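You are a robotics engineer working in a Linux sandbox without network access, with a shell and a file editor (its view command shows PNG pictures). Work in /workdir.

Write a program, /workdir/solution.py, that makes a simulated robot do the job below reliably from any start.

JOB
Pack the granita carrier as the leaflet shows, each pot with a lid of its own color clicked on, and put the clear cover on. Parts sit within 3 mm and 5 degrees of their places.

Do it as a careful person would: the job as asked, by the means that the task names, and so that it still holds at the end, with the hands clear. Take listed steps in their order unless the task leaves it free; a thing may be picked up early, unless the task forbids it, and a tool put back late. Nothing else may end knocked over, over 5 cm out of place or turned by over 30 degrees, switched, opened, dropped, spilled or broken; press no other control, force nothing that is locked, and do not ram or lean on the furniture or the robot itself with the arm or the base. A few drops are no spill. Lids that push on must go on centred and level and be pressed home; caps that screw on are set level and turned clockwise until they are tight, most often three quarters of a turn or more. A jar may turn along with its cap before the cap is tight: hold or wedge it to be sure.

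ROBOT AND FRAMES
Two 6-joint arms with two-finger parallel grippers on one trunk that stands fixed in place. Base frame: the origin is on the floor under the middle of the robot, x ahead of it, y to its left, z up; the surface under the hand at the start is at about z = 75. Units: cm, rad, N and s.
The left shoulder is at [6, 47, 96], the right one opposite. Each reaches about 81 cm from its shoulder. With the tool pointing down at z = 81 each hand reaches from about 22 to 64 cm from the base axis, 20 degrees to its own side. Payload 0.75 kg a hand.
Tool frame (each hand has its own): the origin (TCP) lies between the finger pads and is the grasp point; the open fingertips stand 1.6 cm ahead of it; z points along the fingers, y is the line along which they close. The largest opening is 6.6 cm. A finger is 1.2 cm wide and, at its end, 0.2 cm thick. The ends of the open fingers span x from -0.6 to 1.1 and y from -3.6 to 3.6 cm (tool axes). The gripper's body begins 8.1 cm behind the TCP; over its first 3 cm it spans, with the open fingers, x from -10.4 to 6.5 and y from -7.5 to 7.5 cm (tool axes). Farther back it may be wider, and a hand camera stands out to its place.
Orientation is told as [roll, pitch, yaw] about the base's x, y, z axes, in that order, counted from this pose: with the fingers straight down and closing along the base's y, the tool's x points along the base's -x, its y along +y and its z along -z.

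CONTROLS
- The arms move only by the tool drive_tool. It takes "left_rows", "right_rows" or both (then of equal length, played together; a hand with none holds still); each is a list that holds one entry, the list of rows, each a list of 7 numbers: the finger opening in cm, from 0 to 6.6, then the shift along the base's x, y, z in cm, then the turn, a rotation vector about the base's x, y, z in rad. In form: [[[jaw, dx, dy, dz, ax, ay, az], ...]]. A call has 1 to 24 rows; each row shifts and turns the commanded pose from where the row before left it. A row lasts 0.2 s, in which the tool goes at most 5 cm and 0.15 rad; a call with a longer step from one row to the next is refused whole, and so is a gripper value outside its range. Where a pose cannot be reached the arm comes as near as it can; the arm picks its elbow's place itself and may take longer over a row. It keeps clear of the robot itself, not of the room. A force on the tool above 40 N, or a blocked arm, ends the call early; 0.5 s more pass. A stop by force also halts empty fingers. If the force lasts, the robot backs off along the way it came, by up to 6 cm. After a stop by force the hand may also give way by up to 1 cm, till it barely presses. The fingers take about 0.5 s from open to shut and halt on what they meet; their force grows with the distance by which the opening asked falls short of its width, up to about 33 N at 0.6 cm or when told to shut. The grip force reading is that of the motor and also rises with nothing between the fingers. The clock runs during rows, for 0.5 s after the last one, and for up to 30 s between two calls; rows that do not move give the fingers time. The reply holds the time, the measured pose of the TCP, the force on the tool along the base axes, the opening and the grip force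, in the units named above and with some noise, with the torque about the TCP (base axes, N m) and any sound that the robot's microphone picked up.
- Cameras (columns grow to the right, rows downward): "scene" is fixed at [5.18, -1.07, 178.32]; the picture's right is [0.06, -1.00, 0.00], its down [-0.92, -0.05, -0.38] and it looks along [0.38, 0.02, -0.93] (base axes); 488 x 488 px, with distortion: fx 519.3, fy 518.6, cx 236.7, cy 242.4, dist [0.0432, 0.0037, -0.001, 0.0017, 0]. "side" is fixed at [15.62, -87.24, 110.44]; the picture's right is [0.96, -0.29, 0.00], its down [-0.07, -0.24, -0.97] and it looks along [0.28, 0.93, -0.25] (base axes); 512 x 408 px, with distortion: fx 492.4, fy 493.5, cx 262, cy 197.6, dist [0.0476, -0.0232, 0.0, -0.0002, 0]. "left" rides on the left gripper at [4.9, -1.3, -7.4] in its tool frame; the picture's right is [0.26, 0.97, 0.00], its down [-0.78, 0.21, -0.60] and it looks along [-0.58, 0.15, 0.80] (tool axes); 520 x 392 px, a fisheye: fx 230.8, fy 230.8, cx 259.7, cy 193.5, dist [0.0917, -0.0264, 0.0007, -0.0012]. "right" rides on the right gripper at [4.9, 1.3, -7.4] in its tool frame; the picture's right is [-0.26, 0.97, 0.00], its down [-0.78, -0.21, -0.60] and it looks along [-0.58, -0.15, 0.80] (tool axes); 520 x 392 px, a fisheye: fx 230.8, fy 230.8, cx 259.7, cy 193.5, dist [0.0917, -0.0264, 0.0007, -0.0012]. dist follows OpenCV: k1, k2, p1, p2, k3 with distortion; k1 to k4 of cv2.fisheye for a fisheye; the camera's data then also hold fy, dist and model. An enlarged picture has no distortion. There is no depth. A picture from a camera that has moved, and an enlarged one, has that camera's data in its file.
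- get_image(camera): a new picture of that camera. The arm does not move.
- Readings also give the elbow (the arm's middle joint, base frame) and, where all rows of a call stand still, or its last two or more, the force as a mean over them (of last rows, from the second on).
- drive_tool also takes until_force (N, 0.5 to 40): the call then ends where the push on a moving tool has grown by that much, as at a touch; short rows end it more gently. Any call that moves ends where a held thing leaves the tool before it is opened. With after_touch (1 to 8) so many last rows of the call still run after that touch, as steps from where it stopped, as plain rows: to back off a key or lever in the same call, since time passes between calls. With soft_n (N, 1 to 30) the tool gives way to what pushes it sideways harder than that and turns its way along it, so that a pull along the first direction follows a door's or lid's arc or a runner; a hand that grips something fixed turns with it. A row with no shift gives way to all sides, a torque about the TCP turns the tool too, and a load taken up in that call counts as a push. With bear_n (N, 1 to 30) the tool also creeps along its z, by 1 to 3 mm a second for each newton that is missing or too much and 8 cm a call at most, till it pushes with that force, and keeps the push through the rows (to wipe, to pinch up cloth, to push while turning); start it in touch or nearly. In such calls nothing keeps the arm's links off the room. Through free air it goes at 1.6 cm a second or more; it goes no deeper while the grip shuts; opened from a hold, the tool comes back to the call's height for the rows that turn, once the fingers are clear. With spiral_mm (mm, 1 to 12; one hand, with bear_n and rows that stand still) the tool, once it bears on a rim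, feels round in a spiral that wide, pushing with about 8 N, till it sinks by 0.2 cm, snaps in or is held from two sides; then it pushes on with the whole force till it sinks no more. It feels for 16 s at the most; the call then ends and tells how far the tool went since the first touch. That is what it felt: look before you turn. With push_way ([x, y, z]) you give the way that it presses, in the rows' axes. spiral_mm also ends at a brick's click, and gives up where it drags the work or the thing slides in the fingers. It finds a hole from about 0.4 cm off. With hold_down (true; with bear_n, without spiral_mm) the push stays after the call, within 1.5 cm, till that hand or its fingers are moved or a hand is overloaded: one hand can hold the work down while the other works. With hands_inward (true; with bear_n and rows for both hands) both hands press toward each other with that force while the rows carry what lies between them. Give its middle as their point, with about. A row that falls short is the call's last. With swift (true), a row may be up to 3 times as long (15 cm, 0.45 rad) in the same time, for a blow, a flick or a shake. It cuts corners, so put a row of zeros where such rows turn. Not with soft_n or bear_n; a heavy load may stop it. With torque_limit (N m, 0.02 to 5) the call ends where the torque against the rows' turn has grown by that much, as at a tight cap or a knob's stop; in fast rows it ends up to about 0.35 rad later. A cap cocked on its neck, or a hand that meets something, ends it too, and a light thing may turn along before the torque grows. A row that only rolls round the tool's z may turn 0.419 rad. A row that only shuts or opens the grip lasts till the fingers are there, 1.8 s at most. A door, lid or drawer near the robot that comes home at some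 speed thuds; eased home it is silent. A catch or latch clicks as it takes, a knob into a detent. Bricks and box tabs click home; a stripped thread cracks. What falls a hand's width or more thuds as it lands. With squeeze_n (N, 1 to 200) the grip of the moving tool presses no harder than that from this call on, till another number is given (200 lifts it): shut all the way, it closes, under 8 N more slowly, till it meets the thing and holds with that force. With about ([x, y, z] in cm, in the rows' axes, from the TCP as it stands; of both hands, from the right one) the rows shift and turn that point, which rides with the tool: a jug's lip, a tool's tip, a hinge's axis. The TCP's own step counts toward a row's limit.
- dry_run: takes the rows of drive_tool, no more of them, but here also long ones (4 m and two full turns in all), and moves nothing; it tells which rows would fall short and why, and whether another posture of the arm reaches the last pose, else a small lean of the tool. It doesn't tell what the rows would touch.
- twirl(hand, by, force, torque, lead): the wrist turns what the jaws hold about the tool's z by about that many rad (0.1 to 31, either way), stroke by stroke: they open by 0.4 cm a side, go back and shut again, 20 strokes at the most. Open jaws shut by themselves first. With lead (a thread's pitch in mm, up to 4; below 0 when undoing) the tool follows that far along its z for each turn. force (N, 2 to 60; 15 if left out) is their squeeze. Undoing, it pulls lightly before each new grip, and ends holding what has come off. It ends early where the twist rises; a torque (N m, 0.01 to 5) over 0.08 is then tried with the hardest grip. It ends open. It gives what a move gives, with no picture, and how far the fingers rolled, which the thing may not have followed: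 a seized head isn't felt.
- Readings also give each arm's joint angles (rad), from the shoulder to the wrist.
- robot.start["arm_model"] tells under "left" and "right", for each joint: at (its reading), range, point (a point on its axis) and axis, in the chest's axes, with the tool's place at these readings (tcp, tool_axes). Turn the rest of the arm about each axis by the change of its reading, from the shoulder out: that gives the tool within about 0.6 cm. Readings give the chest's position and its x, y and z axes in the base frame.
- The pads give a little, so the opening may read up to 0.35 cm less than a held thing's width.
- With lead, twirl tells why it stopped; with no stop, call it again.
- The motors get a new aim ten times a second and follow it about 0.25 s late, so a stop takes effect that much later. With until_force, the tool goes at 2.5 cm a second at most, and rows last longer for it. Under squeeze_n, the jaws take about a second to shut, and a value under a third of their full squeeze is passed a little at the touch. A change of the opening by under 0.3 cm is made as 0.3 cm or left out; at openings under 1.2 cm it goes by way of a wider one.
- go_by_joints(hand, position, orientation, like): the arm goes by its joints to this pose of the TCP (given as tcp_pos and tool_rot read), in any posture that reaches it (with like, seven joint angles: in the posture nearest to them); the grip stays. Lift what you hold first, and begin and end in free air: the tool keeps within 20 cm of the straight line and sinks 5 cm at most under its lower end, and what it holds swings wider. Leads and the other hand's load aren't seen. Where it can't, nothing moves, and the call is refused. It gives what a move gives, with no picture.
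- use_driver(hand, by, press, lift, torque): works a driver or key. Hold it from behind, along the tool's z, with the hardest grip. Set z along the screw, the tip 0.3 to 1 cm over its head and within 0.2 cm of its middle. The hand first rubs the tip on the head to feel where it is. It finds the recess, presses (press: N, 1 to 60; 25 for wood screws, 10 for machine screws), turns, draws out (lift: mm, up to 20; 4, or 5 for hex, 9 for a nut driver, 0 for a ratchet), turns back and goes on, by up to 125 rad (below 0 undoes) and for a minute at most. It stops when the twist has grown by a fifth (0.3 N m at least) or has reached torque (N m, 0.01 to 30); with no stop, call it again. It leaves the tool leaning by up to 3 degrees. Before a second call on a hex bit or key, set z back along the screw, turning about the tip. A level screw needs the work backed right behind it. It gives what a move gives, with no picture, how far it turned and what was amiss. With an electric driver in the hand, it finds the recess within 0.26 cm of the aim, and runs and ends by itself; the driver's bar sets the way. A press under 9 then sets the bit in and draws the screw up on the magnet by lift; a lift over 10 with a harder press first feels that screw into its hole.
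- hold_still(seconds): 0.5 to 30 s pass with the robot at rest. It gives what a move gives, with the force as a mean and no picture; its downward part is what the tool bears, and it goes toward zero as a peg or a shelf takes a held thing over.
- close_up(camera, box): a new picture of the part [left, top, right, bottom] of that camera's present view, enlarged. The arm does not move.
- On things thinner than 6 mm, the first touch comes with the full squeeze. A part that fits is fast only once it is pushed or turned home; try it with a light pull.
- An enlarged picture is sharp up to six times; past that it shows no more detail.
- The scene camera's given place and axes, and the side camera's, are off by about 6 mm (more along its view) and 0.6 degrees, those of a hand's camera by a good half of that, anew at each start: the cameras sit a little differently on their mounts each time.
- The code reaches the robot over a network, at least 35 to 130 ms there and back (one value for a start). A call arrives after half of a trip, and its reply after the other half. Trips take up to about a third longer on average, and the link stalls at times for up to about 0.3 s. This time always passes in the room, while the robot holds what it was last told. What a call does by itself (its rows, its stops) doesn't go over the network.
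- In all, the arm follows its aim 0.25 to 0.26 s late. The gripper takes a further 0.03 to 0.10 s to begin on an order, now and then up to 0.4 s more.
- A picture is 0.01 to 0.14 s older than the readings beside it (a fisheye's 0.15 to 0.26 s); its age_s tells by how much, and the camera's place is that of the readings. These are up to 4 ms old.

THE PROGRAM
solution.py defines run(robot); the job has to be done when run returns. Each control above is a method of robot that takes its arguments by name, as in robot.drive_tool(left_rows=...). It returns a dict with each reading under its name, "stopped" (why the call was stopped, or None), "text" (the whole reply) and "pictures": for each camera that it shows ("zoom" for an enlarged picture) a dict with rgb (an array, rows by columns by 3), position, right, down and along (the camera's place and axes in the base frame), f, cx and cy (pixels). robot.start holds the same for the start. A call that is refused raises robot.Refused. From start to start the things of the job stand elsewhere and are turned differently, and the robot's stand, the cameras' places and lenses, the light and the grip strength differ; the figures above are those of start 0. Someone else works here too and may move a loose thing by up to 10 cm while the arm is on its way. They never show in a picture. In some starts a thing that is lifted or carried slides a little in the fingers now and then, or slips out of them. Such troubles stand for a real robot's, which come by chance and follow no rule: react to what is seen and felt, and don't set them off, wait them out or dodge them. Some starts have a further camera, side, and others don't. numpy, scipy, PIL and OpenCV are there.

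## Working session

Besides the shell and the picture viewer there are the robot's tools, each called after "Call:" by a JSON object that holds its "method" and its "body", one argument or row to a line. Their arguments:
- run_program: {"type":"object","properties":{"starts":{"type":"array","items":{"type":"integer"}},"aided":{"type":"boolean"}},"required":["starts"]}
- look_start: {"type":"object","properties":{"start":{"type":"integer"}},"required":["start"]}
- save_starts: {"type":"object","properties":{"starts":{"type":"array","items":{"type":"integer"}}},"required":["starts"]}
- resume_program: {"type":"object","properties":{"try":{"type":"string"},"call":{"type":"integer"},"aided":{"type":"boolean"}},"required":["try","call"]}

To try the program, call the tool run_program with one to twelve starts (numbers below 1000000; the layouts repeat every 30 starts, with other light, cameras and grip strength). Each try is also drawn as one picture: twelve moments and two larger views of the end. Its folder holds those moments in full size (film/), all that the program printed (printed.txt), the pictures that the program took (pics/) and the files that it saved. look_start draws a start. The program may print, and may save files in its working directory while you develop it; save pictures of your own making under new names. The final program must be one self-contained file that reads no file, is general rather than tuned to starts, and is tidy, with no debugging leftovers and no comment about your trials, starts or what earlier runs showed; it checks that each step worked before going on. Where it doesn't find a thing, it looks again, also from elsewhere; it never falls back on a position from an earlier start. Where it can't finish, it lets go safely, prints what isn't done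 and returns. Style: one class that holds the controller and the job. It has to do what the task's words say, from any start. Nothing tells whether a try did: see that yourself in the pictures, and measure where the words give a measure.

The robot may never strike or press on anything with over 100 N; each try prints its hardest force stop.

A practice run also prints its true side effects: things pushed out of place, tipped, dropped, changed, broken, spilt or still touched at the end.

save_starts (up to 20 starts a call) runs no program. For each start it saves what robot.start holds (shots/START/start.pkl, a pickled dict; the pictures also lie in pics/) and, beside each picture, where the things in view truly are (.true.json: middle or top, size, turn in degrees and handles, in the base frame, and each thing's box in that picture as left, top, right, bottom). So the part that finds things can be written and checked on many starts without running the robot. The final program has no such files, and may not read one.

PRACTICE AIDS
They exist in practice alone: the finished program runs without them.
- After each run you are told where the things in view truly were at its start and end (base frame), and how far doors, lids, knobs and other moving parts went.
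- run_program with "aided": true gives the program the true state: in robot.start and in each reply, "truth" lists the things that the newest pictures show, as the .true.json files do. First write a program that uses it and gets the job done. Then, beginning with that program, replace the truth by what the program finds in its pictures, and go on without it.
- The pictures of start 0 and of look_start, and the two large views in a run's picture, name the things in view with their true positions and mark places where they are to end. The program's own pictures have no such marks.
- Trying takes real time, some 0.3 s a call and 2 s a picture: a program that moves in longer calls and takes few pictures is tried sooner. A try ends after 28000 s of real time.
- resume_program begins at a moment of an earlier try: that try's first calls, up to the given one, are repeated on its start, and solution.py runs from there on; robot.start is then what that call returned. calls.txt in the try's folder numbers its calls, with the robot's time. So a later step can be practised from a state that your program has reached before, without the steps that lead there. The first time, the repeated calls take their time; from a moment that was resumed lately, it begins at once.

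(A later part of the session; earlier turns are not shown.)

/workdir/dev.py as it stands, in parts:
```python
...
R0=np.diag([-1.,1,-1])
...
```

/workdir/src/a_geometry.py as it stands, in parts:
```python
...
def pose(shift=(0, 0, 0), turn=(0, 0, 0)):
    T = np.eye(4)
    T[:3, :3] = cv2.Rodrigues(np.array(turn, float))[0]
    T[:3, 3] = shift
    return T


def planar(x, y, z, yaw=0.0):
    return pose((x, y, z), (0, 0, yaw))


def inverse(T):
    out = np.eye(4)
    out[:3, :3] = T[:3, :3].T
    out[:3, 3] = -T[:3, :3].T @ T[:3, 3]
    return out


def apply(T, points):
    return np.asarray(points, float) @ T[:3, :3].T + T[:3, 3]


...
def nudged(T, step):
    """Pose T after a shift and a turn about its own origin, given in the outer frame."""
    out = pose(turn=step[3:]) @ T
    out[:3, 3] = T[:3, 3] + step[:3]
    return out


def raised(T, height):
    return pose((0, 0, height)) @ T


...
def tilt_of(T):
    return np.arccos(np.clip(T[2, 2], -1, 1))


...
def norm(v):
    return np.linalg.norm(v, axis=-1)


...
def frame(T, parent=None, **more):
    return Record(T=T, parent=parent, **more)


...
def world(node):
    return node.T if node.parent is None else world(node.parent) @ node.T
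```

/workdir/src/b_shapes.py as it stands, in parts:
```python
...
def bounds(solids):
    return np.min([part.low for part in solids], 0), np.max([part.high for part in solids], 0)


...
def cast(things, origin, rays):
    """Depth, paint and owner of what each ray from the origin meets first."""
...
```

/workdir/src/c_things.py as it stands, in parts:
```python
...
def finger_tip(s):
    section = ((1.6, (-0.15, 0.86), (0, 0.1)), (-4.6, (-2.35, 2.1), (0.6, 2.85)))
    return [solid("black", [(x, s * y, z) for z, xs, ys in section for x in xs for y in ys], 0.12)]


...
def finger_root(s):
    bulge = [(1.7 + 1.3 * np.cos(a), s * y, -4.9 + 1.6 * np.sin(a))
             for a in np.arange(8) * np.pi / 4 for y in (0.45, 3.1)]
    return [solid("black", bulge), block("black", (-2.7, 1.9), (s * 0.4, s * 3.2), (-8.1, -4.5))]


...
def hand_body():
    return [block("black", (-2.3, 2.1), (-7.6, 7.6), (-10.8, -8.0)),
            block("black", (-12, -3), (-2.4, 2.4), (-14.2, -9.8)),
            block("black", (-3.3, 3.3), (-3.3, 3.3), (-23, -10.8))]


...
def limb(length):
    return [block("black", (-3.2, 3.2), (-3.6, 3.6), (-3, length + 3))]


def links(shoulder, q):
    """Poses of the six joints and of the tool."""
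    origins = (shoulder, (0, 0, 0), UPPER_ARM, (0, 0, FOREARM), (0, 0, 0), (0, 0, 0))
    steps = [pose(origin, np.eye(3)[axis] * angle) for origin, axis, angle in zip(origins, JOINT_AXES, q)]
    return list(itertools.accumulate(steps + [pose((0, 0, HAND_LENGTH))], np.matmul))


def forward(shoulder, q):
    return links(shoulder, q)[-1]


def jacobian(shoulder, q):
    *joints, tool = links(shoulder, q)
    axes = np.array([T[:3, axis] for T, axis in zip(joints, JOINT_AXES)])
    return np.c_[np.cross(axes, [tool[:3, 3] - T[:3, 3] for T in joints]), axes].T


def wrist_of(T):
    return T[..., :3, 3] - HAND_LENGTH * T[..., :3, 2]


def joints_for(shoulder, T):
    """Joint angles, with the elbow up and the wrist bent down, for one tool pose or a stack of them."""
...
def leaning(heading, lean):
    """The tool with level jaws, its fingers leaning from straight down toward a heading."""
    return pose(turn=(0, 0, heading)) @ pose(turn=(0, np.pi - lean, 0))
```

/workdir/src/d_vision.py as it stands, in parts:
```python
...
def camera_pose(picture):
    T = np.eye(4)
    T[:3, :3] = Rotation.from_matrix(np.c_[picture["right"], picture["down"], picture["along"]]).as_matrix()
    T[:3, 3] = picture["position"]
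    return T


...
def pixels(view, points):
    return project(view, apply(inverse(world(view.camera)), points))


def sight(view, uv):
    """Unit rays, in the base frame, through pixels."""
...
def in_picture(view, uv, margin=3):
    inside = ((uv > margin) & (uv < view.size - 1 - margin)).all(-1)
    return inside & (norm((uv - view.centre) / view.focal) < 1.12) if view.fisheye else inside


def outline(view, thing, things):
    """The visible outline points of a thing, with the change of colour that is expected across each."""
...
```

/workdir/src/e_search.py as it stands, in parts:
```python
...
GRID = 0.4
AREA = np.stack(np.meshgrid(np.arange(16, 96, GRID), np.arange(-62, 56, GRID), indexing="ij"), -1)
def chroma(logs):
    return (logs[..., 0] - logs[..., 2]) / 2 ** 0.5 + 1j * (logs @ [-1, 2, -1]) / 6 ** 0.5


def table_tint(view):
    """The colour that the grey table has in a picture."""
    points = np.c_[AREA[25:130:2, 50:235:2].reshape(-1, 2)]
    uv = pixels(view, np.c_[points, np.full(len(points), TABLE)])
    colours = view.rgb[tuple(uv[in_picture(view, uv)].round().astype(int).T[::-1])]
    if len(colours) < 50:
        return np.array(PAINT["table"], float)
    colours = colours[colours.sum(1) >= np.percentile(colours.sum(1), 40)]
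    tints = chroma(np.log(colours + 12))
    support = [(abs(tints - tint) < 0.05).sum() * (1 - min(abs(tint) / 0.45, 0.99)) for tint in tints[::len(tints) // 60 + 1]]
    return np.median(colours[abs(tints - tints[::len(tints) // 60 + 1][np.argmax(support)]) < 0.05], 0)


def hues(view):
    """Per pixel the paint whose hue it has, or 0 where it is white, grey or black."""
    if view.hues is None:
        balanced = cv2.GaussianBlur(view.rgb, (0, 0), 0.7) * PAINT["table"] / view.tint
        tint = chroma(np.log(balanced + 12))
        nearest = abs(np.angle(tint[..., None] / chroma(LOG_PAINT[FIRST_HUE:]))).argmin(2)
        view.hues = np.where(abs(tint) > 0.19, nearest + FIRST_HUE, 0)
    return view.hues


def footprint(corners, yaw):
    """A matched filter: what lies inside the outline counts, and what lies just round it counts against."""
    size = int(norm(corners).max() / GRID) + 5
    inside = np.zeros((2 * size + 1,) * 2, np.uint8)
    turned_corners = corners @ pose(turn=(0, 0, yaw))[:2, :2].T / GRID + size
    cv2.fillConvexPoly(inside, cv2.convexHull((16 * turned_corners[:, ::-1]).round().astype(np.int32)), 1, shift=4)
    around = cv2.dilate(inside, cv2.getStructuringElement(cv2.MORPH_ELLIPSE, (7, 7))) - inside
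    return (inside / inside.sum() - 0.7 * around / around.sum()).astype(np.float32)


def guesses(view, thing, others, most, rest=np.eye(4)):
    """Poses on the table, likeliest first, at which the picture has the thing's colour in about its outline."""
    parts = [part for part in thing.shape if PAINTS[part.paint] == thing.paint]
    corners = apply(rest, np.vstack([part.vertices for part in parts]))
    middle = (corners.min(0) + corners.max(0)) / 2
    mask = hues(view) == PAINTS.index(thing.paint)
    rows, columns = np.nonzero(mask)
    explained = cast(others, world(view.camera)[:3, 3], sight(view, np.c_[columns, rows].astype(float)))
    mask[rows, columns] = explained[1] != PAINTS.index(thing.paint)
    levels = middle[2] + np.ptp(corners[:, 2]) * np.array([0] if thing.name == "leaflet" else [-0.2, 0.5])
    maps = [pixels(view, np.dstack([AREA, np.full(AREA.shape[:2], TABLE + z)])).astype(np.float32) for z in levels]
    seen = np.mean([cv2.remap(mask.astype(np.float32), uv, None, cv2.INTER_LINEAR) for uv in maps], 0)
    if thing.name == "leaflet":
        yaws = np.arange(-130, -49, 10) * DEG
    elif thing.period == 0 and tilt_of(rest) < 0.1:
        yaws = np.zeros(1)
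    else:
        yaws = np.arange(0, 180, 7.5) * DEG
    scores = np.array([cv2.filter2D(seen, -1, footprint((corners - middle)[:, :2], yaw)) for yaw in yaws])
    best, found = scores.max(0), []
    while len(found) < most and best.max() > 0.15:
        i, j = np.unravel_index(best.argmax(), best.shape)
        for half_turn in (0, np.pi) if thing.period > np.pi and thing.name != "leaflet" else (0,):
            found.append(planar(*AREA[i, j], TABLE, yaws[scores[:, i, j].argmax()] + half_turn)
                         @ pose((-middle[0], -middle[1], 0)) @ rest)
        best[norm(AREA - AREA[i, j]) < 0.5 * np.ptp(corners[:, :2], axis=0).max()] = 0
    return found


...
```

View /workdir/pics/m.png

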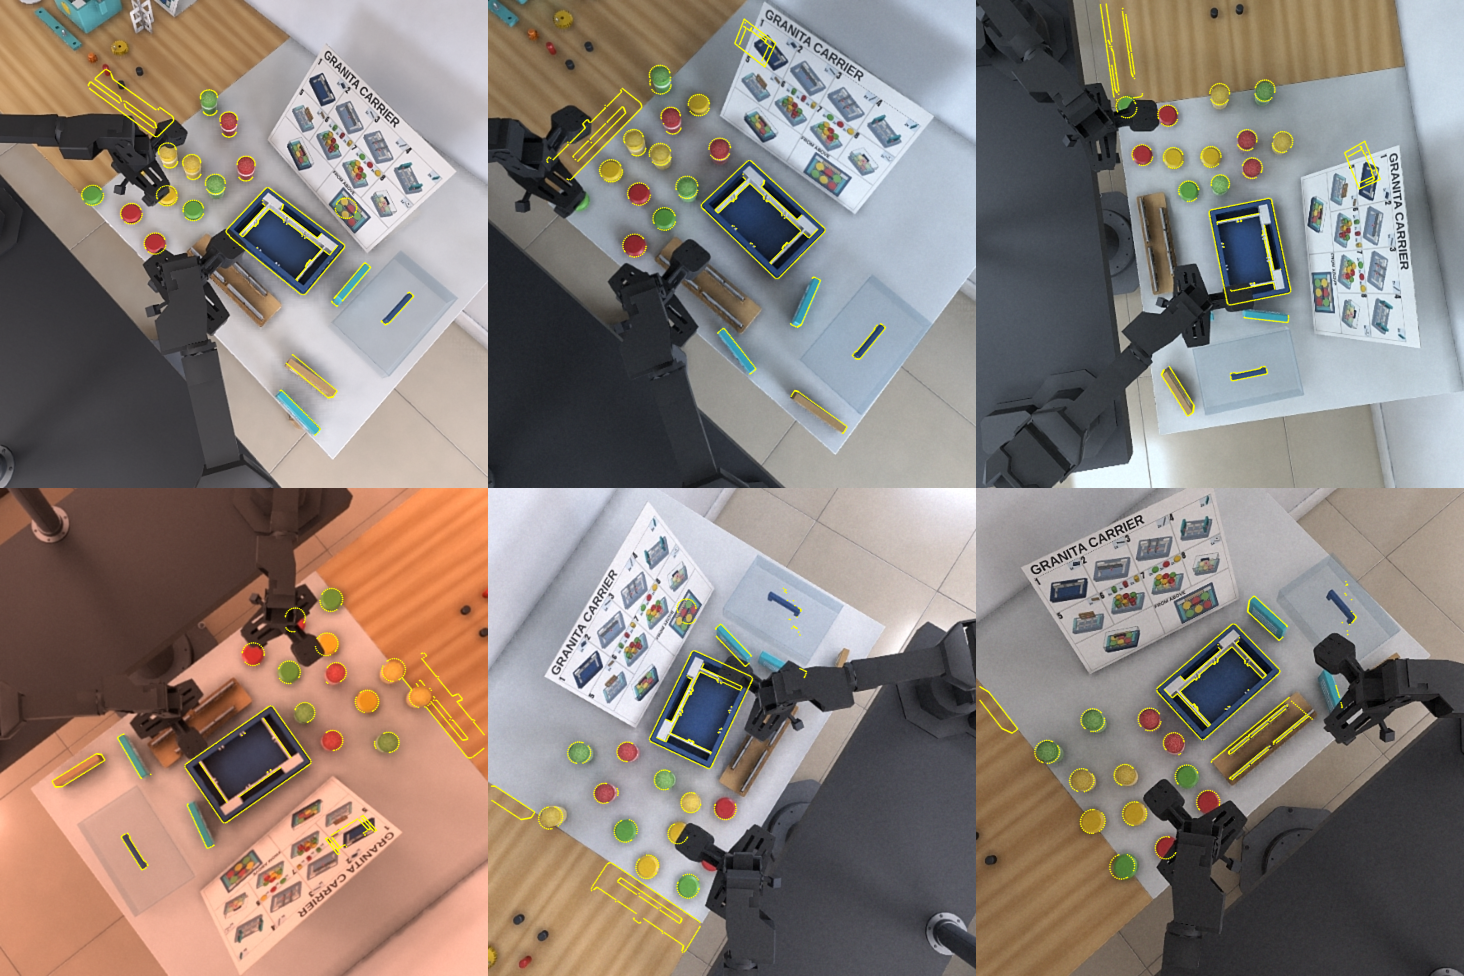

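```bash
cd /workdir && python3 - <<'E'
s=open('src/e_search.py').read()
a=s.index('def table_tint');b=s.index('def hues')
s=s[:a]+'''def table_tint(view):
    """The colour that the grey table has in a picture: the commonest bright and nearly neutral one."""
    spots = AREA[25:130:2, 50:235:2].reshape(-1, 2)
    uv = pixels(view, np.c_[spots, np.full(len(spots), TABLE)])
    colours = view.rgb[tuple(uv[in_picture(view, uv)].round().astype(int).T[::-1])]
    if len(colours) < 50:
        return np.array(PAINT["table"], float)
    colours = colours[colours.sum(1) >= np.percentile(colours.sum(1), 40)]
    tints = chroma(np.log(colours + 12))
    samples = tints[::len(tints) // 60 + 1]
    alike = abs(tints - samples[:, None]) < 0.05
    return np.median(colours[alike[np.argmax(alike.sum(1) * np.maximum(0.45 - abs(samples), 0.01))]], 0)


'''+s[b:]
a=s.index('def guesses')
s=s[:a]+'''def disc(radius):
    return cv2.getStructuringElement(cv2.MORPH_ELLIPSE, (2 * int(radius / GRID) + 1,) * 2)


def guesses(view, thing, others, most, rest=np.eye(4)):
    """Poses on the table, likeliest first, at which the picture has the thing's colour in about its outline."""
    printed = thing.name == "leaflet"
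    corners = apply(rest, np.vstack([part.vertices for part in thing.shape if PAINTS[part.paint] == thing.paint]))
    middle = (corners.min(0) + corners.max(0)) / 2
    mask = hues(view) > 0 if printed else hues(view) == PAINTS.index(thing.paint)
    rows, columns = np.nonzero(mask)
    expected = cast(others, world(view.camera)[:3, 3], sight(view, np.c_[columns, rows].astype(float)))[1]
    mask[rows, columns] = expected != hues(view)[rows, columns]
    levels = middle[2] + np.ptp(corners[:, 2]) * np.array([0] if printed else [-0.2, 0.5])
    maps = [pixels(view, np.dstack([AREA, np.full(AREA.shape[:2], TABLE + z)])).astype(np.float32) for z in levels]
    seen = np.mean([cv2.remap(mask.astype(np.float32), uv, None, cv2.INTER_LINEAR) for uv in maps], 0)
    if thing.name != "carrier":
        expanse = cv2.blur(seen, (int(15 / GRID),) * 2) > 0.8
        seen[cv2.dilate(expanse.astype(np.uint8), disc(9)) > 0] *= 0.3 if thing.paint == "wood" or printed else 1
    if printed:
        yaws = np.arange(-130, -49, 10) * DEG
    else:
        yaws = np.zeros(1) if thing.period == 0 and tilt_of(rest) < 0.1 else np.arange(0, 180, 7.5) * DEG
    scores = np.array([cv2.filter2D(seen, -1, footprint((corners - middle)[:, :2], yaw)) for yaw in yaws])
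    best, found = scores.max(0), []
    while len(found) < most and best.max() > 0.2:
        i, j = np.unravel_index(best.argmax(), best.shape)
        for half_turn in (0, np.pi) if thing.period > np.pi and not printed else (0,):
            found.append(planar(*AREA[i, j], TABLE, yaws[scores[:, i, j].argmax()] + half_turn)
                         @ pose((-middle[0], -middle[1], 0)) @ rest)
        best[norm(AREA - AREA[i, j]) < 0.5 * np.ptp(corners[:, :2], axis=0).max()] = 0
    return found


def judge(view, thing, things):
    """How well the picture's colours bear a thing out.

    match: the share of its visible colour that is right; spill: the share of its surround that has its colour
    for no other reason; visible: the share of it that is in view.
    """
    eye, (low, high) = world(view.camera)[:3, 3], bounds([part for part in thing.shape if part.paint >= FIRST_HUE])
    uv = pixels(view, apply(world(thing), list(itertools.product(*zip(low - 0.8, high + 0.8)))))
    first, last = np.maximum(uv.min(0), -view.size / 2), np.minimum(uv.max(0), 1.5 * view.size)
    step = max(np.sqrt(np.prod(np.maximum(last - first, 1)) / 3000), 0.7)
    grid = np.stack(np.meshgrid(*[np.arange(a, max(b, a + 1), step) for a, b in zip(first, last)]), -1)
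    uv = grid.reshape(-1, 2)
    rays = sight(view, uv)
    depth, own, _ = cast([thing], eye, rays)
    behind, without, _ = cast([other for other in things if other is not thing], eye, rays)
    inside = in_picture(view, uv)
    seen = hues(view)[tuple(np.where(inside[:, None], uv, 0).round().astype(int).T[::-1])]
    coloured = own >= FIRST_HUE
    near = cv2.dilate(coloured.reshape(grid.shape[:2]).astype(np.uint8), np.ones((7, 7), np.uint8)).ravel() > 0
    shown = coloured & inside & (depth < behind)
    around = near & ~coloured & inside & (without != PAINTS.index(thing.paint))
    return Record(match=(seen == own)[shown].sum() / max(shown.sum(), 1),
                  spill=(seen == PAINTS.index(thing.paint))[around].sum() / max(around.sum(), 1),
                  visible=shown.sum() / max(coloured.sum(), 1))
'''
s=s.replace("cv2.getStructuringElement(cv2.MORPH_ELLIPSE, (7, 7))","disc(1.3)")
open('src/e_search.py','w').write(s)
E
cat > src/g_control.py <<'E'


class Failed(Exception):
    """A step did not work out."""


class Packer:
    """Controls both arms and packs the carrier."""

    def __init__(self, robot):
        self.robot = robot
        self.arms = [self.make_arm("left", 1), self.make_arm("right", -1)]
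        self.scene = frame(camera_pose(robot.start["pictures"]["scene"]))
        self.lenses = dict(robot.start["pictures"])
        self.tints = {}
        self.things = []
        self.carrier = None
        self.take_readings(robot.start)
        for arm in self.arms:
            arm.aim = arm.q.copy()

    # ------------------------------------------------------------------------
    # The arms
    # ------------------------------------------------------------------------

    def make_arm(self, hand, side):
        tool = frame(np.eye(4), shape=hand_body())
        mount = inverse(self.read_pose(self.robot.start, hand)) @ camera_pose(self.robot.start["pictures"][hand])
        return Record(hand=hand, side=side, shoulder=np.array([6.0, 47.0 * side, 96.0]), tool=tool,
                      mount=mount, camera=frame(mount.copy(), tool), offsets=np.zeros(6), jaw=6.6, held=None,
                      bias=np.zeros(6), play=FRICTION_PLAY.copy(), sense=np.zeros(6), sightings=[],
                      tips=[frame(np.eye(4), tool, shape=finger_tip(s)) for s in SIGNS],
                      roots=[frame(np.eye(4), tool, shape=finger_root(s)) for s in SIGNS],
                      limbs=[frame(np.eye(4), shape=limb(30.0)) for _ in range(2)])

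    @staticmethod
    def read_pose(reply, hand):
        T = pose(reply[hand + "_tcp_pos"])
        T[:3, :3] = Rotation.from_euler("xyz", reply[hand + "_tool_rot"]).as_matrix() @ np.diag([-1, 1, -1])
        return T

    def take_readings(self, reply):
        for arm in self.arms:
            arm.q = np.delete(reply[arm.hand + "_joint angles"], 2) * [-arm.side, 1, 1, -arm.side, 1, -arm.side]
            arm.width = min(reply[arm.hand + "_gripper_width"], 6.6)
            arm.force = np.array(reply[arm.hand + "_contact_force"])
            self.place_arm(arm, self.read_pose(reply, arm.hand))

    @staticmethod
    def place_arm(arm, reading):
        """Sets the arm's model from the tool pose that its motors tell."""
        for _ in range(2):
            J = jacobian(arm.shoulder, arm.q) * LEVER[:, None]
            error = gap(forward(arm.shoulder, arm.q), reading) * LEVER
            arm.q = arm.q + np.linalg.solve(J.T @ J + 0.5 * np.eye(6), J.T @ error)
        joints = links(arm.shoulder, arm.q + arm.offsets)
        arm.tool.T = joints[-1] @ inverse(forward(arm.shoulder, arm.q)) @ reading
        arm.limbs[0].T, arm.limbs[1].T = joints[1] @ pose(turn=(0, 0.2, 0)), joints[2]
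        for s, tip, root in zip(SIGNS, arm.tips, arm.roots):
            tip.T = root.T = pose((0, s * arm.width / 2, 0))

    def drive(self, arm, aims, jaw=None, **options):
        """Sends the motors through a list of joint aims. Returns why it was stopped, or None."""
        arm.jaw = arm.jaw if jaw is None else float(jaw)
        poses = [forward(arm.shoulder, q) for q in [arm.aim, *aims]]
        rows = []
        for step in map(gap, poses, poses[1:]):
            count = int(max(norm(step[:3]) / 4.9, norm(step[3:]) / 0.147)) + 1
            rows += [[arm.jaw, *(step / count).tolist()]] * count
        for first in range(0, len(rows), 24):
            reply = self.robot.drive_tool(**{arm.hand + "_rows": [rows[first:first + 24]]}, **options)
            self.take_readings(reply)
            if reply["stopped"]:
                arm.aim, arm.sense = arm.q + arm.bias, np.zeros(6)
                return reply["stopped"]
        arm.aim = aims[-1]
        return None

    def follow(self, arm, path, learn=True, rests=1, **options):
        """Follows a list of motor angles, leading each joint by the lag that its friction has shown."""
        before, start, aims = arm.sense, arm.q, []
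        for previous, q in zip([arm.q, *path], path):
            moving = abs(q - previous) > 4e-4
            arm.sense = np.where(moving, np.sign(q - previous), arm.sense)
            aims.append(np.where(abs(q - start) > 4e-4, q + arm.bias + arm.sense * arm.play, (aims or [arm.aim])[-1]))
        stopped = self.drive(arm, aims + aims[-1:] * rests, **options)
        if learn and not stopped:
            miss = np.clip(0.7 * (path[-1] - arm.q), -0.012, 0.012) * (abs(path[-1] - start) > 4e-4)
            turned_back = (arm.sense * before < 0) & (abs(path[-1] - start).max() < 0.15)
            arm.play = np.clip(arm.play + 0.5 * turned_back * miss * arm.sense, 0.3 * FRICTION_PLAY, 2.5 * FRICTION_PLAY)
            arm.bias = np.clip(arm.bias + np.where(turned_back, 0.5, 1) * miss, -0.05, 0.05)
        return stopped

    def move(self, arm, waypoints, speed=3.0, **options):
        """Moves the tool through poses, by at most so many cm a row."""
        poses = sweep([arm.tool.T, *waypoints], speed)
        path = joints_for(arm.shoulder, poses) - arm.offsets
        return self.follow(arm, list(path[1:]), **options)

    def nudge(self, arm, goal, point=PAD, **options):
        """One short step toward a tool pose, which counts most at the given point of the tool."""
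        arm_to_point = arm.tool.T[:3, :3] @ point
        J = jacobian(arm.shoulder, arm.q + arm.offsets)
        J[:3] += np.cross(J[3:].T, arm_to_point).T
        error = gap(arm.tool.T @ pose(point), goal @ pose(point))
        J, error = J * FINE_LEVER[:, None], error * FINE_LEVER
        step = np.linalg.solve(J.T @ J + 4 * np.eye(6), J.T @ error)
        count = int(norm(error[:3]) / 0.8) + 1
        return self.follow(arm, [arm.q + step * (k + 1) / count for k in range(count)], **options)

    def settle(self, arm, goal, within=0.05, point=PAD, tries=6):
        """Nudges the tool till it is at a pose."""
        for _ in range(tries):
            error = gap(arm.tool.T @ pose(point), goal @ pose(point))
            if norm(error[:2]) < within and abs(error[2]) < 2.5 * within and norm(error[3:]) < 0.15 * within:
                return True
            if self.nudge(arm, goal, point):
                raise Failed("the hand ran into something")
        return False

    def set_jaw(self, arm, opening, rows=2, **options):
        return self.drive(arm, [arm.aim] * rows, jaw=np.clip(opening, 0, 6.6), **options)

    def park(self, arm):
        """Takes an empty hand out to its side, by its joints, which also tells the motors' aim exactly."""
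        spot = [24.0, 50.0 * arm.side, 108.0]
        try:
            self.take_readings(self.robot.go_by_joints(hand=arm.hand, position=spot, orientation=[0.0, 0.0, 0.0]))
            arm.aim, arm.sense = joints_for(arm.shoulder, pose(spot) @ leaning(0, 0)), np.zeros(6)
        except self.robot.Refused:
            self.move(arm, [pose(spot) @ leaning(0, 0)])
E
cat > src/f_paths.py <<'E'


# ----------------------------------------------------------------------------
# Paths
# ----------------------------------------------------------------------------

FRICTION_PLAY = np.array([0.002, 0.012, 0.005, 0.002, 0.004, 0.002])
LEVER = np.array([1, 1, 1, 10, 10, 10])
FINE_LEVER = np.array([1, 1, 1, 7, 7, 7])


def sweep(waypoints, pitch):
    """Tool poses along a path on which the wrist goes straight from each waypoint to the next."""
    poses = [waypoints[0]]
    for A, B in zip(waypoints, waypoints[1:]):
        shift, turn = wrist_of(B) - wrist_of(A), gap(A, B)[3:]
        count = int(max(norm(B[:3, 3] - A[:3, 3]) / pitch, norm(turn) / (0.035 * pitch))) + 1
        for share in np.arange(1, count + 1) / count:
            T = pose(turn=share * turn) @ A
            T[:3, 3] = wrist_of(A) + share * shift + HAND_LENGTH * T[:3, 2]
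            poses.append(T)
    return np.array(poses)
E
cat > devrun.py <<'E'
"""development harness: loads the sources, records every call"""
import glob,pickle,time,traceback
def load():
    src=''.join(open(f).read() for f in sorted(glob.glob('/workdir/src/*.py')))
    open('program.py','w').write(src); G={'__name__':'program'}; exec(compile(src,'program.py','exec'),G); return G
class Tap:
    def __init__(s,robot): s._r=robot; s.start=robot.start; s.Refused=robot.Refused; s.calls=[]; s.last=robot.start
    def __getattr__(s,n):
        f=getattr(s._r,n)
        def call(**k):
            r=f(**k); s.calls.append((n,k,{a:b for a,b in r.items() if a!='pictures'}))
            if 'time' in r: s.last=r
            return r
        return call
E
cat > solution.py <<'E'
import sys; sys.path.insert(0,'/workdir')
import devrun,pickle
def run(robot):
    globals().update(devrun.load()); tap=devrun.Tap(robot); P=Packer(tap); rng=np.random.default_rng(0); out=open('log.txt','w')
    np.set_printoptions(precision=3,suppress=True,linewidth=170)
    for arm in P.arms: P.park(arm)
    arm=P.arms[1]
    for p,az,th in(((50,-10,90),.7,.45),((55,-5,90),1.57,.8),((38,-20,90),0,0),((56,-2,90),.7,.75)):
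        T0=pose(p)@leaning(az,th); P.move(arm,[T0]); print('arrive',gap(arm.tool.T,T0),arm.q,file=out)
        for k in range(8):
            T=nudged(T0,np.r_[rng.normal(0,.15,3),rng.normal(0,.006,3)]); es=[]
            for it in range(4):
                P.nudge(arm,T); e=gap(arm.tool.T@pose(PAD),T@pose(PAD)); es.append('%.2f %.2f %.1f'%(norm(e[:2])*10,e[2]*10,norm(e[3:])/DEG))
            print(' | '.join(es),(arm.play*1e3).round(0),(arm.bias*1e3).round(0),file=out)
        es=[]
        for k in range(1,9):
            T=raised(T0,-.4*k); P.nudge(arm,T); e=gap(arm.tool.T@pose(PAD),T@pose(PAD)); es.append('%.2f %.2f %.1f'%(norm(e[:2])*10,e[2]*10,norm(e[3:])/DEG))
        print('down',' | '.join(es),file=out); P.move(arm,[raised(T0,1)])
    out.close(); pickle.dump(tap.calls,open('calls.pkl','wb'))
E
```

```text
(no output)
```

Call:
{"method": "run_program", "body": {
  "starts": [5]
}}

```text
start 5: the program ran to its end; ended at 176 s after 170 calls; force stops 0; side effects: none; picture: runs/008_start5/film.png
truly, at the start (base frame, cm): carrier base middle [51.3, -13.9, 77.1], turned -79.0 degrees; long divider middle [36.9, -13.0, 77.8], turned -90.0 degrees; short divider middle [32.1, -6.4, 77.8], turned -90.0 degrees; freezer pack middle [40.1, -31.5, 78.1], turned 172.0 degrees; short divider middle [32.1, -19.6, 77.8], turned -90.0 degrees; freezer pack middle [54.7, -30.8, 78.1], turned -5.0 degrees; spoon packet middle [33.5, -42.5, 77.8], turned 92.0 degrees; granita pot middle [60.7, 30.4, 77.7], turned -150.0 degrees; granita pot middle [59.3, 12.1, 77.7], turned 84.0 degrees; granita pot middle [74.6, 20.4, 77.7], turned -102.0 degrees; granita pot middle [49.7, 9.8, 77.7], turned -168.0 degrees; granita pot middle [50.1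, 28.3, 77.7], turned -87.0 degrees; granita pot middle [61.3, 22.6, 77.7], turned -68.0 degrees; carrier cover middle [49.5, -43.9, 79.3], turned -1.0 degrees; pot lid middle [49.0, 18.3, 75.8], turned 6.0 degrees; pot lid middle [29.7, 6.0, 75.8], turned 142.0 degrees
truly, at the end (base frame, cm): carrier base middle [51.3, -13.9, 77.1], turned -79.0 degrees; long divider middle [36.9, -13.0, 77.8], turned -90.0 degrees; short divider middle [32.1, -6.4, 77.8], turned -90.0 degrees; freezer pack middle [40.1, -31.5, 78.1], turned 172.0 degrees; short divider middle [32.1, -19.6, 77.8], turned -90.0 degrees; freezer pack middle [54.7, -30.8, 78.1], turned -5.0 degrees; spoon packet middle [33.5, -42.5, 77.8], turned 92.0 degrees; granita pot middle [60.7, 30.4, 77.7], turned -150.0 degrees; granita pot middle [59.3, 12.1, 77.7], turned 84.0 degrees; granita pot middle [74.6, 20.4, 77.7], turned -102.0 degrees; granita pot middle [49.7, 9.8, 77.7], turned -168.0 degrees; granita pot middle [50.1, 28.3, 77.7], turned -87.0 degrees; granita pot middle [61.3, 22.6, 77.7], turned -68.0 degrees; carrier cover middle [49.5, -43.9, 79.3], turned -1.0 degrees; pot lid middle [49.0, 18.3, 75.8], turned 6.0 degrees; pot lid middle [29.7, 6.0, 75.8], turned 142.0 degrees
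```

```bash
cd /workdir && cat runs/008_start5/log.txt
```

```text
arrive [ 0.14   0.35   1.33   0.018 -0.019  0.003] [ 0.697  0.566  1.388 -0.002  0.763  0.   ]
1.46 8.08 0.9 | 0.19 0.06 0.2 | 1.80 0.27 0.4 | 0.94 1.06 0.4 [ 2. 16.  5.  1.  1.  1.] [  0. -18.  -5.   0.  -2.   0.]
1.55 3.55 0.2 | 1.08 -1.26 0.3 | 0.83 1.55 0.2 | 2.47 2.26 0.6 [ 4. 15.  6.  2.  1.  1.] [  2. -22.  -7.  -3.  -4.   1.]
2.15 0.24 0.7 | 1.53 -0.27 0.3 | 0.47 -0.27 0.1 | 0.73 0.03 0.2 [ 3. 14.  2.  2.  1.  1.] [ -0. -20. -10.  -2.   1.   4.]
2.77 1.61 0.5 | 1.22 -0.30 0.3 | 0.95 -0.09 0.3 | 0.49 -0.29 0.1 [ 3. 15.  7.  5.  1.  3.] [  1. -21.  -9.  -1.  -0.  -2.]
0.94 -0.52 0.5 | 0.15 -0.02 0.2 | 0.89 0.59 0.6 | 1.34 0.38 0.1 [ 4. 13.  4.  5.  1.  4.] [  1. -22.  -7.  -1.  -2.  -2.]
1.56 0.16 0.4 | 0.72 0.37 0.3 | 2.35 0.56 0.4 | 0.92 -1.24 0.3 [ 4. 15.  4.  1.  1.  1.] [  2. -22.  -7.   1.  -2.  -2.]
1.47 -0.52 0.4 | 0.43 -0.22 0.1 | 0.71 -0.53 0.2 | 2.04 2.69 0.5 [ 4. 16.  5.  3.  5.  2.] [  1. -23.  -8.   3.  -3.  -2.]
1.03 -0.21 0.4 | 0.67 -0.11 0.3 | 0.83 1.40 0.3 | 2.38 -2.01 0.3 [ 2. 15.  5.  2.  5.  2.] [  1. -21.  -9.   1.  -3.  -2.]
down 1.53 -1.80 0.6 | 0.57 -0.80 0.2 | 2.23 2.01 0.5 | 0.62 -1.20 0.6 | 0.29 -0.10 0.4 | 0.22 -0.80 0.1 | 0.37 -0.20 0.2 | 0.64 1.00 0.1
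arrive [ 0.17  -0.03   0.16   0.006  0.001 -0.007] [ 0.517  0.883  0.909  0.797  1.053 -1.366]
1.05 -0.29 0.4 | 1.00 -0.69 0.3 | 0.31 0.65 0.3 | 0.29 0.55 0.2 [ 2. 16.  5.  3.  3.  1.] [ -2. -22. -12.   6.   5.  -1.]
0.63 0.17 1.1 | 1.89 0.17 0.4 | 1.21 0.07 0.4 | 0.12 0.64 0.3 [ 3. 17.  7.  3.  5.  1.] [ -0. -29.  -0.   4.  -1.  -1.]
1.49 -1.29 0.2 | 0.15 0.60 0.2 | 1.77 2.92 0.4 | 0.53 0.51 0.5 [ 3. 16.  6.  1.  4.  2.] [  1. -26.  -1.   6.   1.  -5.]
2.21 1.24 0.3 | 1.10 -0.07 0.3 | 0.72 0.03 0.3 | 0.40 0.36 0.3 [ 3. 16.  6.  1.  1.  2.] [  1. -26.  -3.   4.   0.  -2.]
1.03 1.87 0.6 | 0.45 0.35 0.5 | 0.45 -0.06 0.3 | 0.40 0.34 0.6 [ 3. 16.  5.  2.  3.  3.] [  1. -27.  -4.   7.  -1.  -6.]
2.14 4.39 0.3 | 1.65 -3.73 0.4 | 0.42 -4.43 0.5 | 0.42 -2.02 0.3 [ 3. 17.  7.  3.  3.  2.] [  0. -18. -16.   4.   3.  -1.]
0.93 -0.11 0.4 | 0.75 1.77 0.0 | 2.05 -2.84 0.7 | 0.56 1.57 0.2 [ 3. 17.  2.  1.  1.  2.] [  1. -16. -24.  -1.   8.   8.]
1.06 1.43 0.3 | 0.47 1.07 0.3 | 1.50 -1.07 0.4 | 0.97 -1.16 0.2 [ 3. 15.  2.  2.  1.  3.] [  1. -18. -20.   1.   3.   6.]
down 0.74 -1.00 0.2 | 0.42 -0.40 0.2 | 1.13 -0.68 0.5 | 0.92 0.11 0.5 | 0.16 1.93 0.5 | 0.52 -0.67 0.3 | 0.81 -0.07 0.4 | 2.14 3.29 0.5
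arrive [-0.23  -0.36  -0.95  -0.014  0.019 -0.002] [ 0.705  0.292  1.693 -0.002  1.133  0.703]
1.73 3.16 0.5 | 1.67 -1.99 0.5 | 1.28 1.47 0.3 | 0.69 1.08 0.2 [ 2. 14.  3.  1.  1.  1.] [  1. -15. -13.   2.   2.  -2.]
0.86 -0.30 0.4 | 1.10 -1.88 0.3 | 0.88 1.02 0.3 | 0.63 -0.88 0.3 [ 2. 12.  4.  2.  2.  2.] [ -1. -14. -13.   4.   2.   0.]
2.15 -0.57 0.3 | 1.09 -0.48 0.2 | 0.05 -0.58 0.2 | 0.07 -0.67 0.1 [ 4. 12.  4.  2.  2.  3.] [  3. -15.  -7.   2.  -5.   6.]
0.79 1.76 0.7 | 0.57 0.53 0.3 | 1.48 -0.06 0.4 | 0.87 0.55 0.3 [ 4. 11.  5.  1.  2.  2.] [ -0. -16.  -9.   2.   1.   1.]
0.78 0.03 0.3 | 0.48 -0.10 0.3 | 0.63 0.11 0.1 | 0.39 -0.28 0.3 [ 2. 13.  6.  1.  4.  1.] [  0. -16.  -8.   2.   1.   1.]
1.03 -0.27 0.4 | 0.57 0.04 0.2 | 2.18 -2.14 0.4 | 0.48 -0.04 0.4 [ 2. 13.  4.  1.  4.  1.] [  3. -15.  -7.  -0.   1.  -1.]
2.61 1.69 0.4 | 0.86 1.47 0.2 | 1.17 0.07 0.3 | 0.75 -0.82 0.1 [ 2. 13.  6.  2.  6.  3.] [  1. -17.  -7.  -2.  -1.   1.]
1.59 -1.38 0.2 | 0.51 0.61 0.1 | 1.44 0.09 0.4 | 1.15 -1.18 0.5 [ 2. 12.  6.  2.  3.  4.] [  1. -16.  -7.  -1.  -0.   1.]
down 2.10 -0.19 0.3 | 1.32 0.89 0.4 | 0.78 -0.21 0.3 | 0.81 -0.80 0.3 | 0.62 1.01 0.2 | 0.22 0.69 0.2 | 0.27 -0.30 0.2 | 0.69 -0.01 0.3
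arrive [ 0.09  -0.13   0.19  -0.    -0.002 -0.003] [ 0.743  0.766  1.111 -0.052  0.516  0.075]
1.47 1.06 0.3 | 1.98 -0.84 0.4 | 1.16 1.57 0.4 | 1.07 0.87 0.4 [ 3. 11.  3.  2.  5.  1.] [  1. -19.  -9.   1.   5.   1.]
2.88 3.89 0.9 | 0.50 1.23 0.3 | 0.35 0.83 0.3 | 0.74 -0.16 0.2 [ 3. 11.  3.  2.  2.  1.] [  0. -20. -16.  -4.  -1.   4.]
0.56 -2.41 0.5 | 0.33 -0.90 0.5 | 1.44 -0.67 0.2 | 0.19 0.24 0.2 [ 3. 12.  3.  1.  3.  1.] [  0. -18. -12.   3.  -4.  -2.]
0.98 4.53 0.1 | 1.60 2.86 0.4 | 1.19 0.94 0.3 | 1.38 -2.80 0.3 [ 3. 15.  3.  2.  4.  1.] [ -1. -22. -17.   5.   2.  -3.]
1.20 -0.82 0.4 | 1.03 -0.10 0.3 | 0.76 -0.40 0.2 | 0.94 0.20 0.2 [ 3. 17.  2.  2.  5.  1.] [  1. -20. -21.  -4.   0.   3.]
4.28 -3.52 0.4 | 2.00 -3.22 0.3 | 0.37 -0.92 0.4 | 1.10 3.70 0.4 [ 3. 19.  2.  2.  6.  2.] [  1. -23. -10.   3.  -0.   1.]
1.55 2.75 0.7 | 1.07 -1.59 0.3 | 0.10 4.32 0.3 | 1.29 1.12 0.1 [ 3. 19.  2.  2.  2.  4.] [ -0. -26.  -8.   1.  -5.   1.]
1.78 0.52 0.6 | 1.25 1.32 0.3 | 2.26 -3.90 0.4 | 1.29 0.22 0.2 [ 3. 18.  4.  1.  2.  3.] [ -0. -27.  -6.  -1.  -4.  -0.]
down 1.26 -1.63 0.6 | 0.89 0.01 0.4 | 0.47 0.52 0.4 | 0.33 -0.09 0.2 | 0.10 -0.20 0.4 | 0.35 -1.00 0.5 | 0.09 0.71 0.5 | 2.63 -0.90 0.5
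```

```bash
cd /workdir && cat > t7.py <<'E'
import pickle
from lib import *
import dev
Lg=pickle.load(open('runs/006_start0/log.pkl','rb'))['log'];h='right'
for j in (5,0):
  for r in [r for r in Lg if r['tag']=='j%d'%j][:22]:
    print(j,(1e3*Rotation.from_matrix(r['cmd'][h][1]@R0.T).as_euler('xyz')).round(1),(1e3*np.array(r[h+'_tool_rot'])).round(),r['cmd'][h][0].round(2),r[h+'_tcp_pos'])
E
python3 t7.py
```

```text
5 [   2.9 -450.   693.3] [  17. -442.  694.] [ 50. -10.  88.] [49.86, -10.17, 87.74]
5 [   5.8 -450.   686.7] [  21. -441.  686.] [ 50. -10.  88.] [49.86, -10.18, 87.73]
5 [   8.7 -449.9  680. ] [  21. -441.  686.] [ 50. -10.  88.] [49.86, -10.18, 87.73]
5 [  11.6 -449.9  673.3] [  25. -440.  677.] [ 50. -10.  88.] [49.87, -10.19, 87.73]
5 [  14.5 -449.8  666.7] [  28. -440.  667.] [ 50. -10.  88.] [49.88, -10.19, 87.73]
5 [  17.4 -449.7  660. ] [  28. -440.  667.] [ 50. -10.  88.] [49.88, -10.19, 87.73]
5 [  20.3 -449.6  653.4] [  33. -433.  661.] [ 50. -10.  88.] [49.77, -10.21, 87.73]
5 [  17.4 -449.7  660. ] [  33. -433.  661.] [ 50. -10.  88.] [49.78, -10.21, 87.74]
5 [  14.5 -449.8  666.7] [  32. -440.  662.] [ 50. -10.  88.] [49.87, -10.17, 87.79]
5 [  11.6 -449.9  673.3] [  30. -436.  669.] [ 50. -10.  88.] [49.83, -10.2, 87.77]
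5 [   8.7 -449.9  680. ] [  30. -436.  669.] [ 50. -10.  88.] [49.82, -10.2, 87.77]
5 [   5.8 -450.   686.7] [  17. -436.  688.] [ 50. -10.  88.] [49.85, -10.23, 87.77]
5 [   2.9 -450.   693.3] [  21. -436.  694.] [ 50. -10.  88.] [49.79, -10.15, 87.78]
5 [   0. -450.  700.] [  23. -436.  695.] [ 50. -10.  88.] [49.78, -10.13, 87.78]
5 [  -2.9 -450.   706.7] [  16. -436.  702.] [ 50. -10.  88.] [49.83, -10.18, 87.79]
5 [  -5.8 -450.   713.3] [  16. -436.  702.] [ 50. -10.  88.] [49.83, -10.18, 87.78]
5 [  -8.7 -449.9  720. ] [   8. -436.  714.] [ 50. -10.  88.] [49.83, -10.21, 87.78]
5 [ -11.6 -449.9  726.7] [   5. -440.  724.] [ 50. -10.  88.] [49.85, -10.17, 87.79]
5 [ -14.5 -449.8  733.3] [   5. -440.  724.] [ 50. -10.  88.] [49.85, -10.18, 87.78]
5 [ -17.4 -449.7  740. ] [   2. -436.  733.] [ 50. -10.  88.] [49.8, -10.19, 87.76]
5 [ -20.3 -449.6  746.6] [  -2. -437.  745.] [ 50. -10.  88.] [49.79, -10.16, 87.75]
5 [ -17.4 -449.7  740. ] [   2. -436.  743.] [ 50. -10.  88.] [49.76, -10.13, 87.75]
0 [  -0. -450.  706.] [  14. -445.  707.] [49.78 -9.74 88.  ] [49.73, -9.97, 88.25]
0 [   0. -450.  712.] [  23. -445.  709.] [49.55 -9.47 88.  ] [49.53, -9.72, 88.23]
0 [   0. -450.  718.] [  19. -445.  717.] [49.33 -9.21 88.  ] [49.29, -9.41, 88.25]
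0 [   0. -450.  724.] [  19. -445.  719.] [49.1  -8.95 88.  ] [49.04, -9.14, 88.24]
0 [   0. -450.  730.] [  17. -443.  726.] [48.87 -8.7  88.  ] [48.82, -8.96, 88.18]
0 [   0. -450.  736.] [  14. -443.  738.] [48.64 -8.44 88.  ] [48.56, -8.66, 88.16]
0 [   0. -450.  742.] [  21. -443.  738.] [48.41 -8.19 88.  ] [48.37, -8.46, 88.16]
0 [   0. -450.  736.] [  16. -443.  742.] [48.64 -8.44 88.  ] [48.4, -8.48, 88.16]
0 [   0. -450.  730.] [  16. -441.  737.] [48.87 -8.7  88.  ] [48.61, -8.76, 88.14]
0 [   0. -450.  724.] [  17. -447.  726.] [49.1  -8.95 88.  ] [48.94, -8.98, 88.17]
0 [   0. -450.  718.] [  19. -445.  721.] [49.33 -9.21 88.  ] [49.17, -9.23, 88.13]
0 [   0. -450.  712.] [  16. -445.  717.] [49.55 -9.47 88.  ] [49.35, -9.51, 88.12]
0 [  -0. -450.  706.] [  21. -445.  705.] [49.78 -9.74 88.  ] [49.66, -9.86, 88.1]
0 [   0. -450.  700.] [  16. -445.  703.] [ 50. -10.  88.] [49.78, -10.01, 88.09]
0 [   0. -450.  694.] [  14. -445.  701.] [ 50.22 -10.26  88.  ] [50.02, -10.28, 88.08]
0 [   0. -450.  688.] [  23. -445.  688.] [ 50.44 -10.53  88.  ] [50.23, -10.57, 88.09]
0 [  -0. -450.  682.] [  21. -445.  684.] [ 50.66 -10.8   88.  ] [50.39, -10.76, 88.07]
0 [   0. -450.  676.] [  18. -445.  681.] [ 50.88 -11.07  88.  ] [50.63, -11.04, 88.07]
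0 [   0. -450.  670.] [  16. -445.  677.] [ 51.09 -11.34  88.  ] [50.87, -11.37, 88.05]
0 [   0. -450.  664.] [  14. -445.  672.] [ 51.3  -11.61  88.  ] [51.03, -11.54, 88.07]
0 [   0. -450.  658.] [  21. -445.  658.] [ 51.51 -11.88  88.  ] [51.32, -11.92, 88.03]
0 [   0. -450.  664.] [  16. -443.  662.] [ 51.3  -11.61  88.  ] [51.17, -11.76, 88.0]
```

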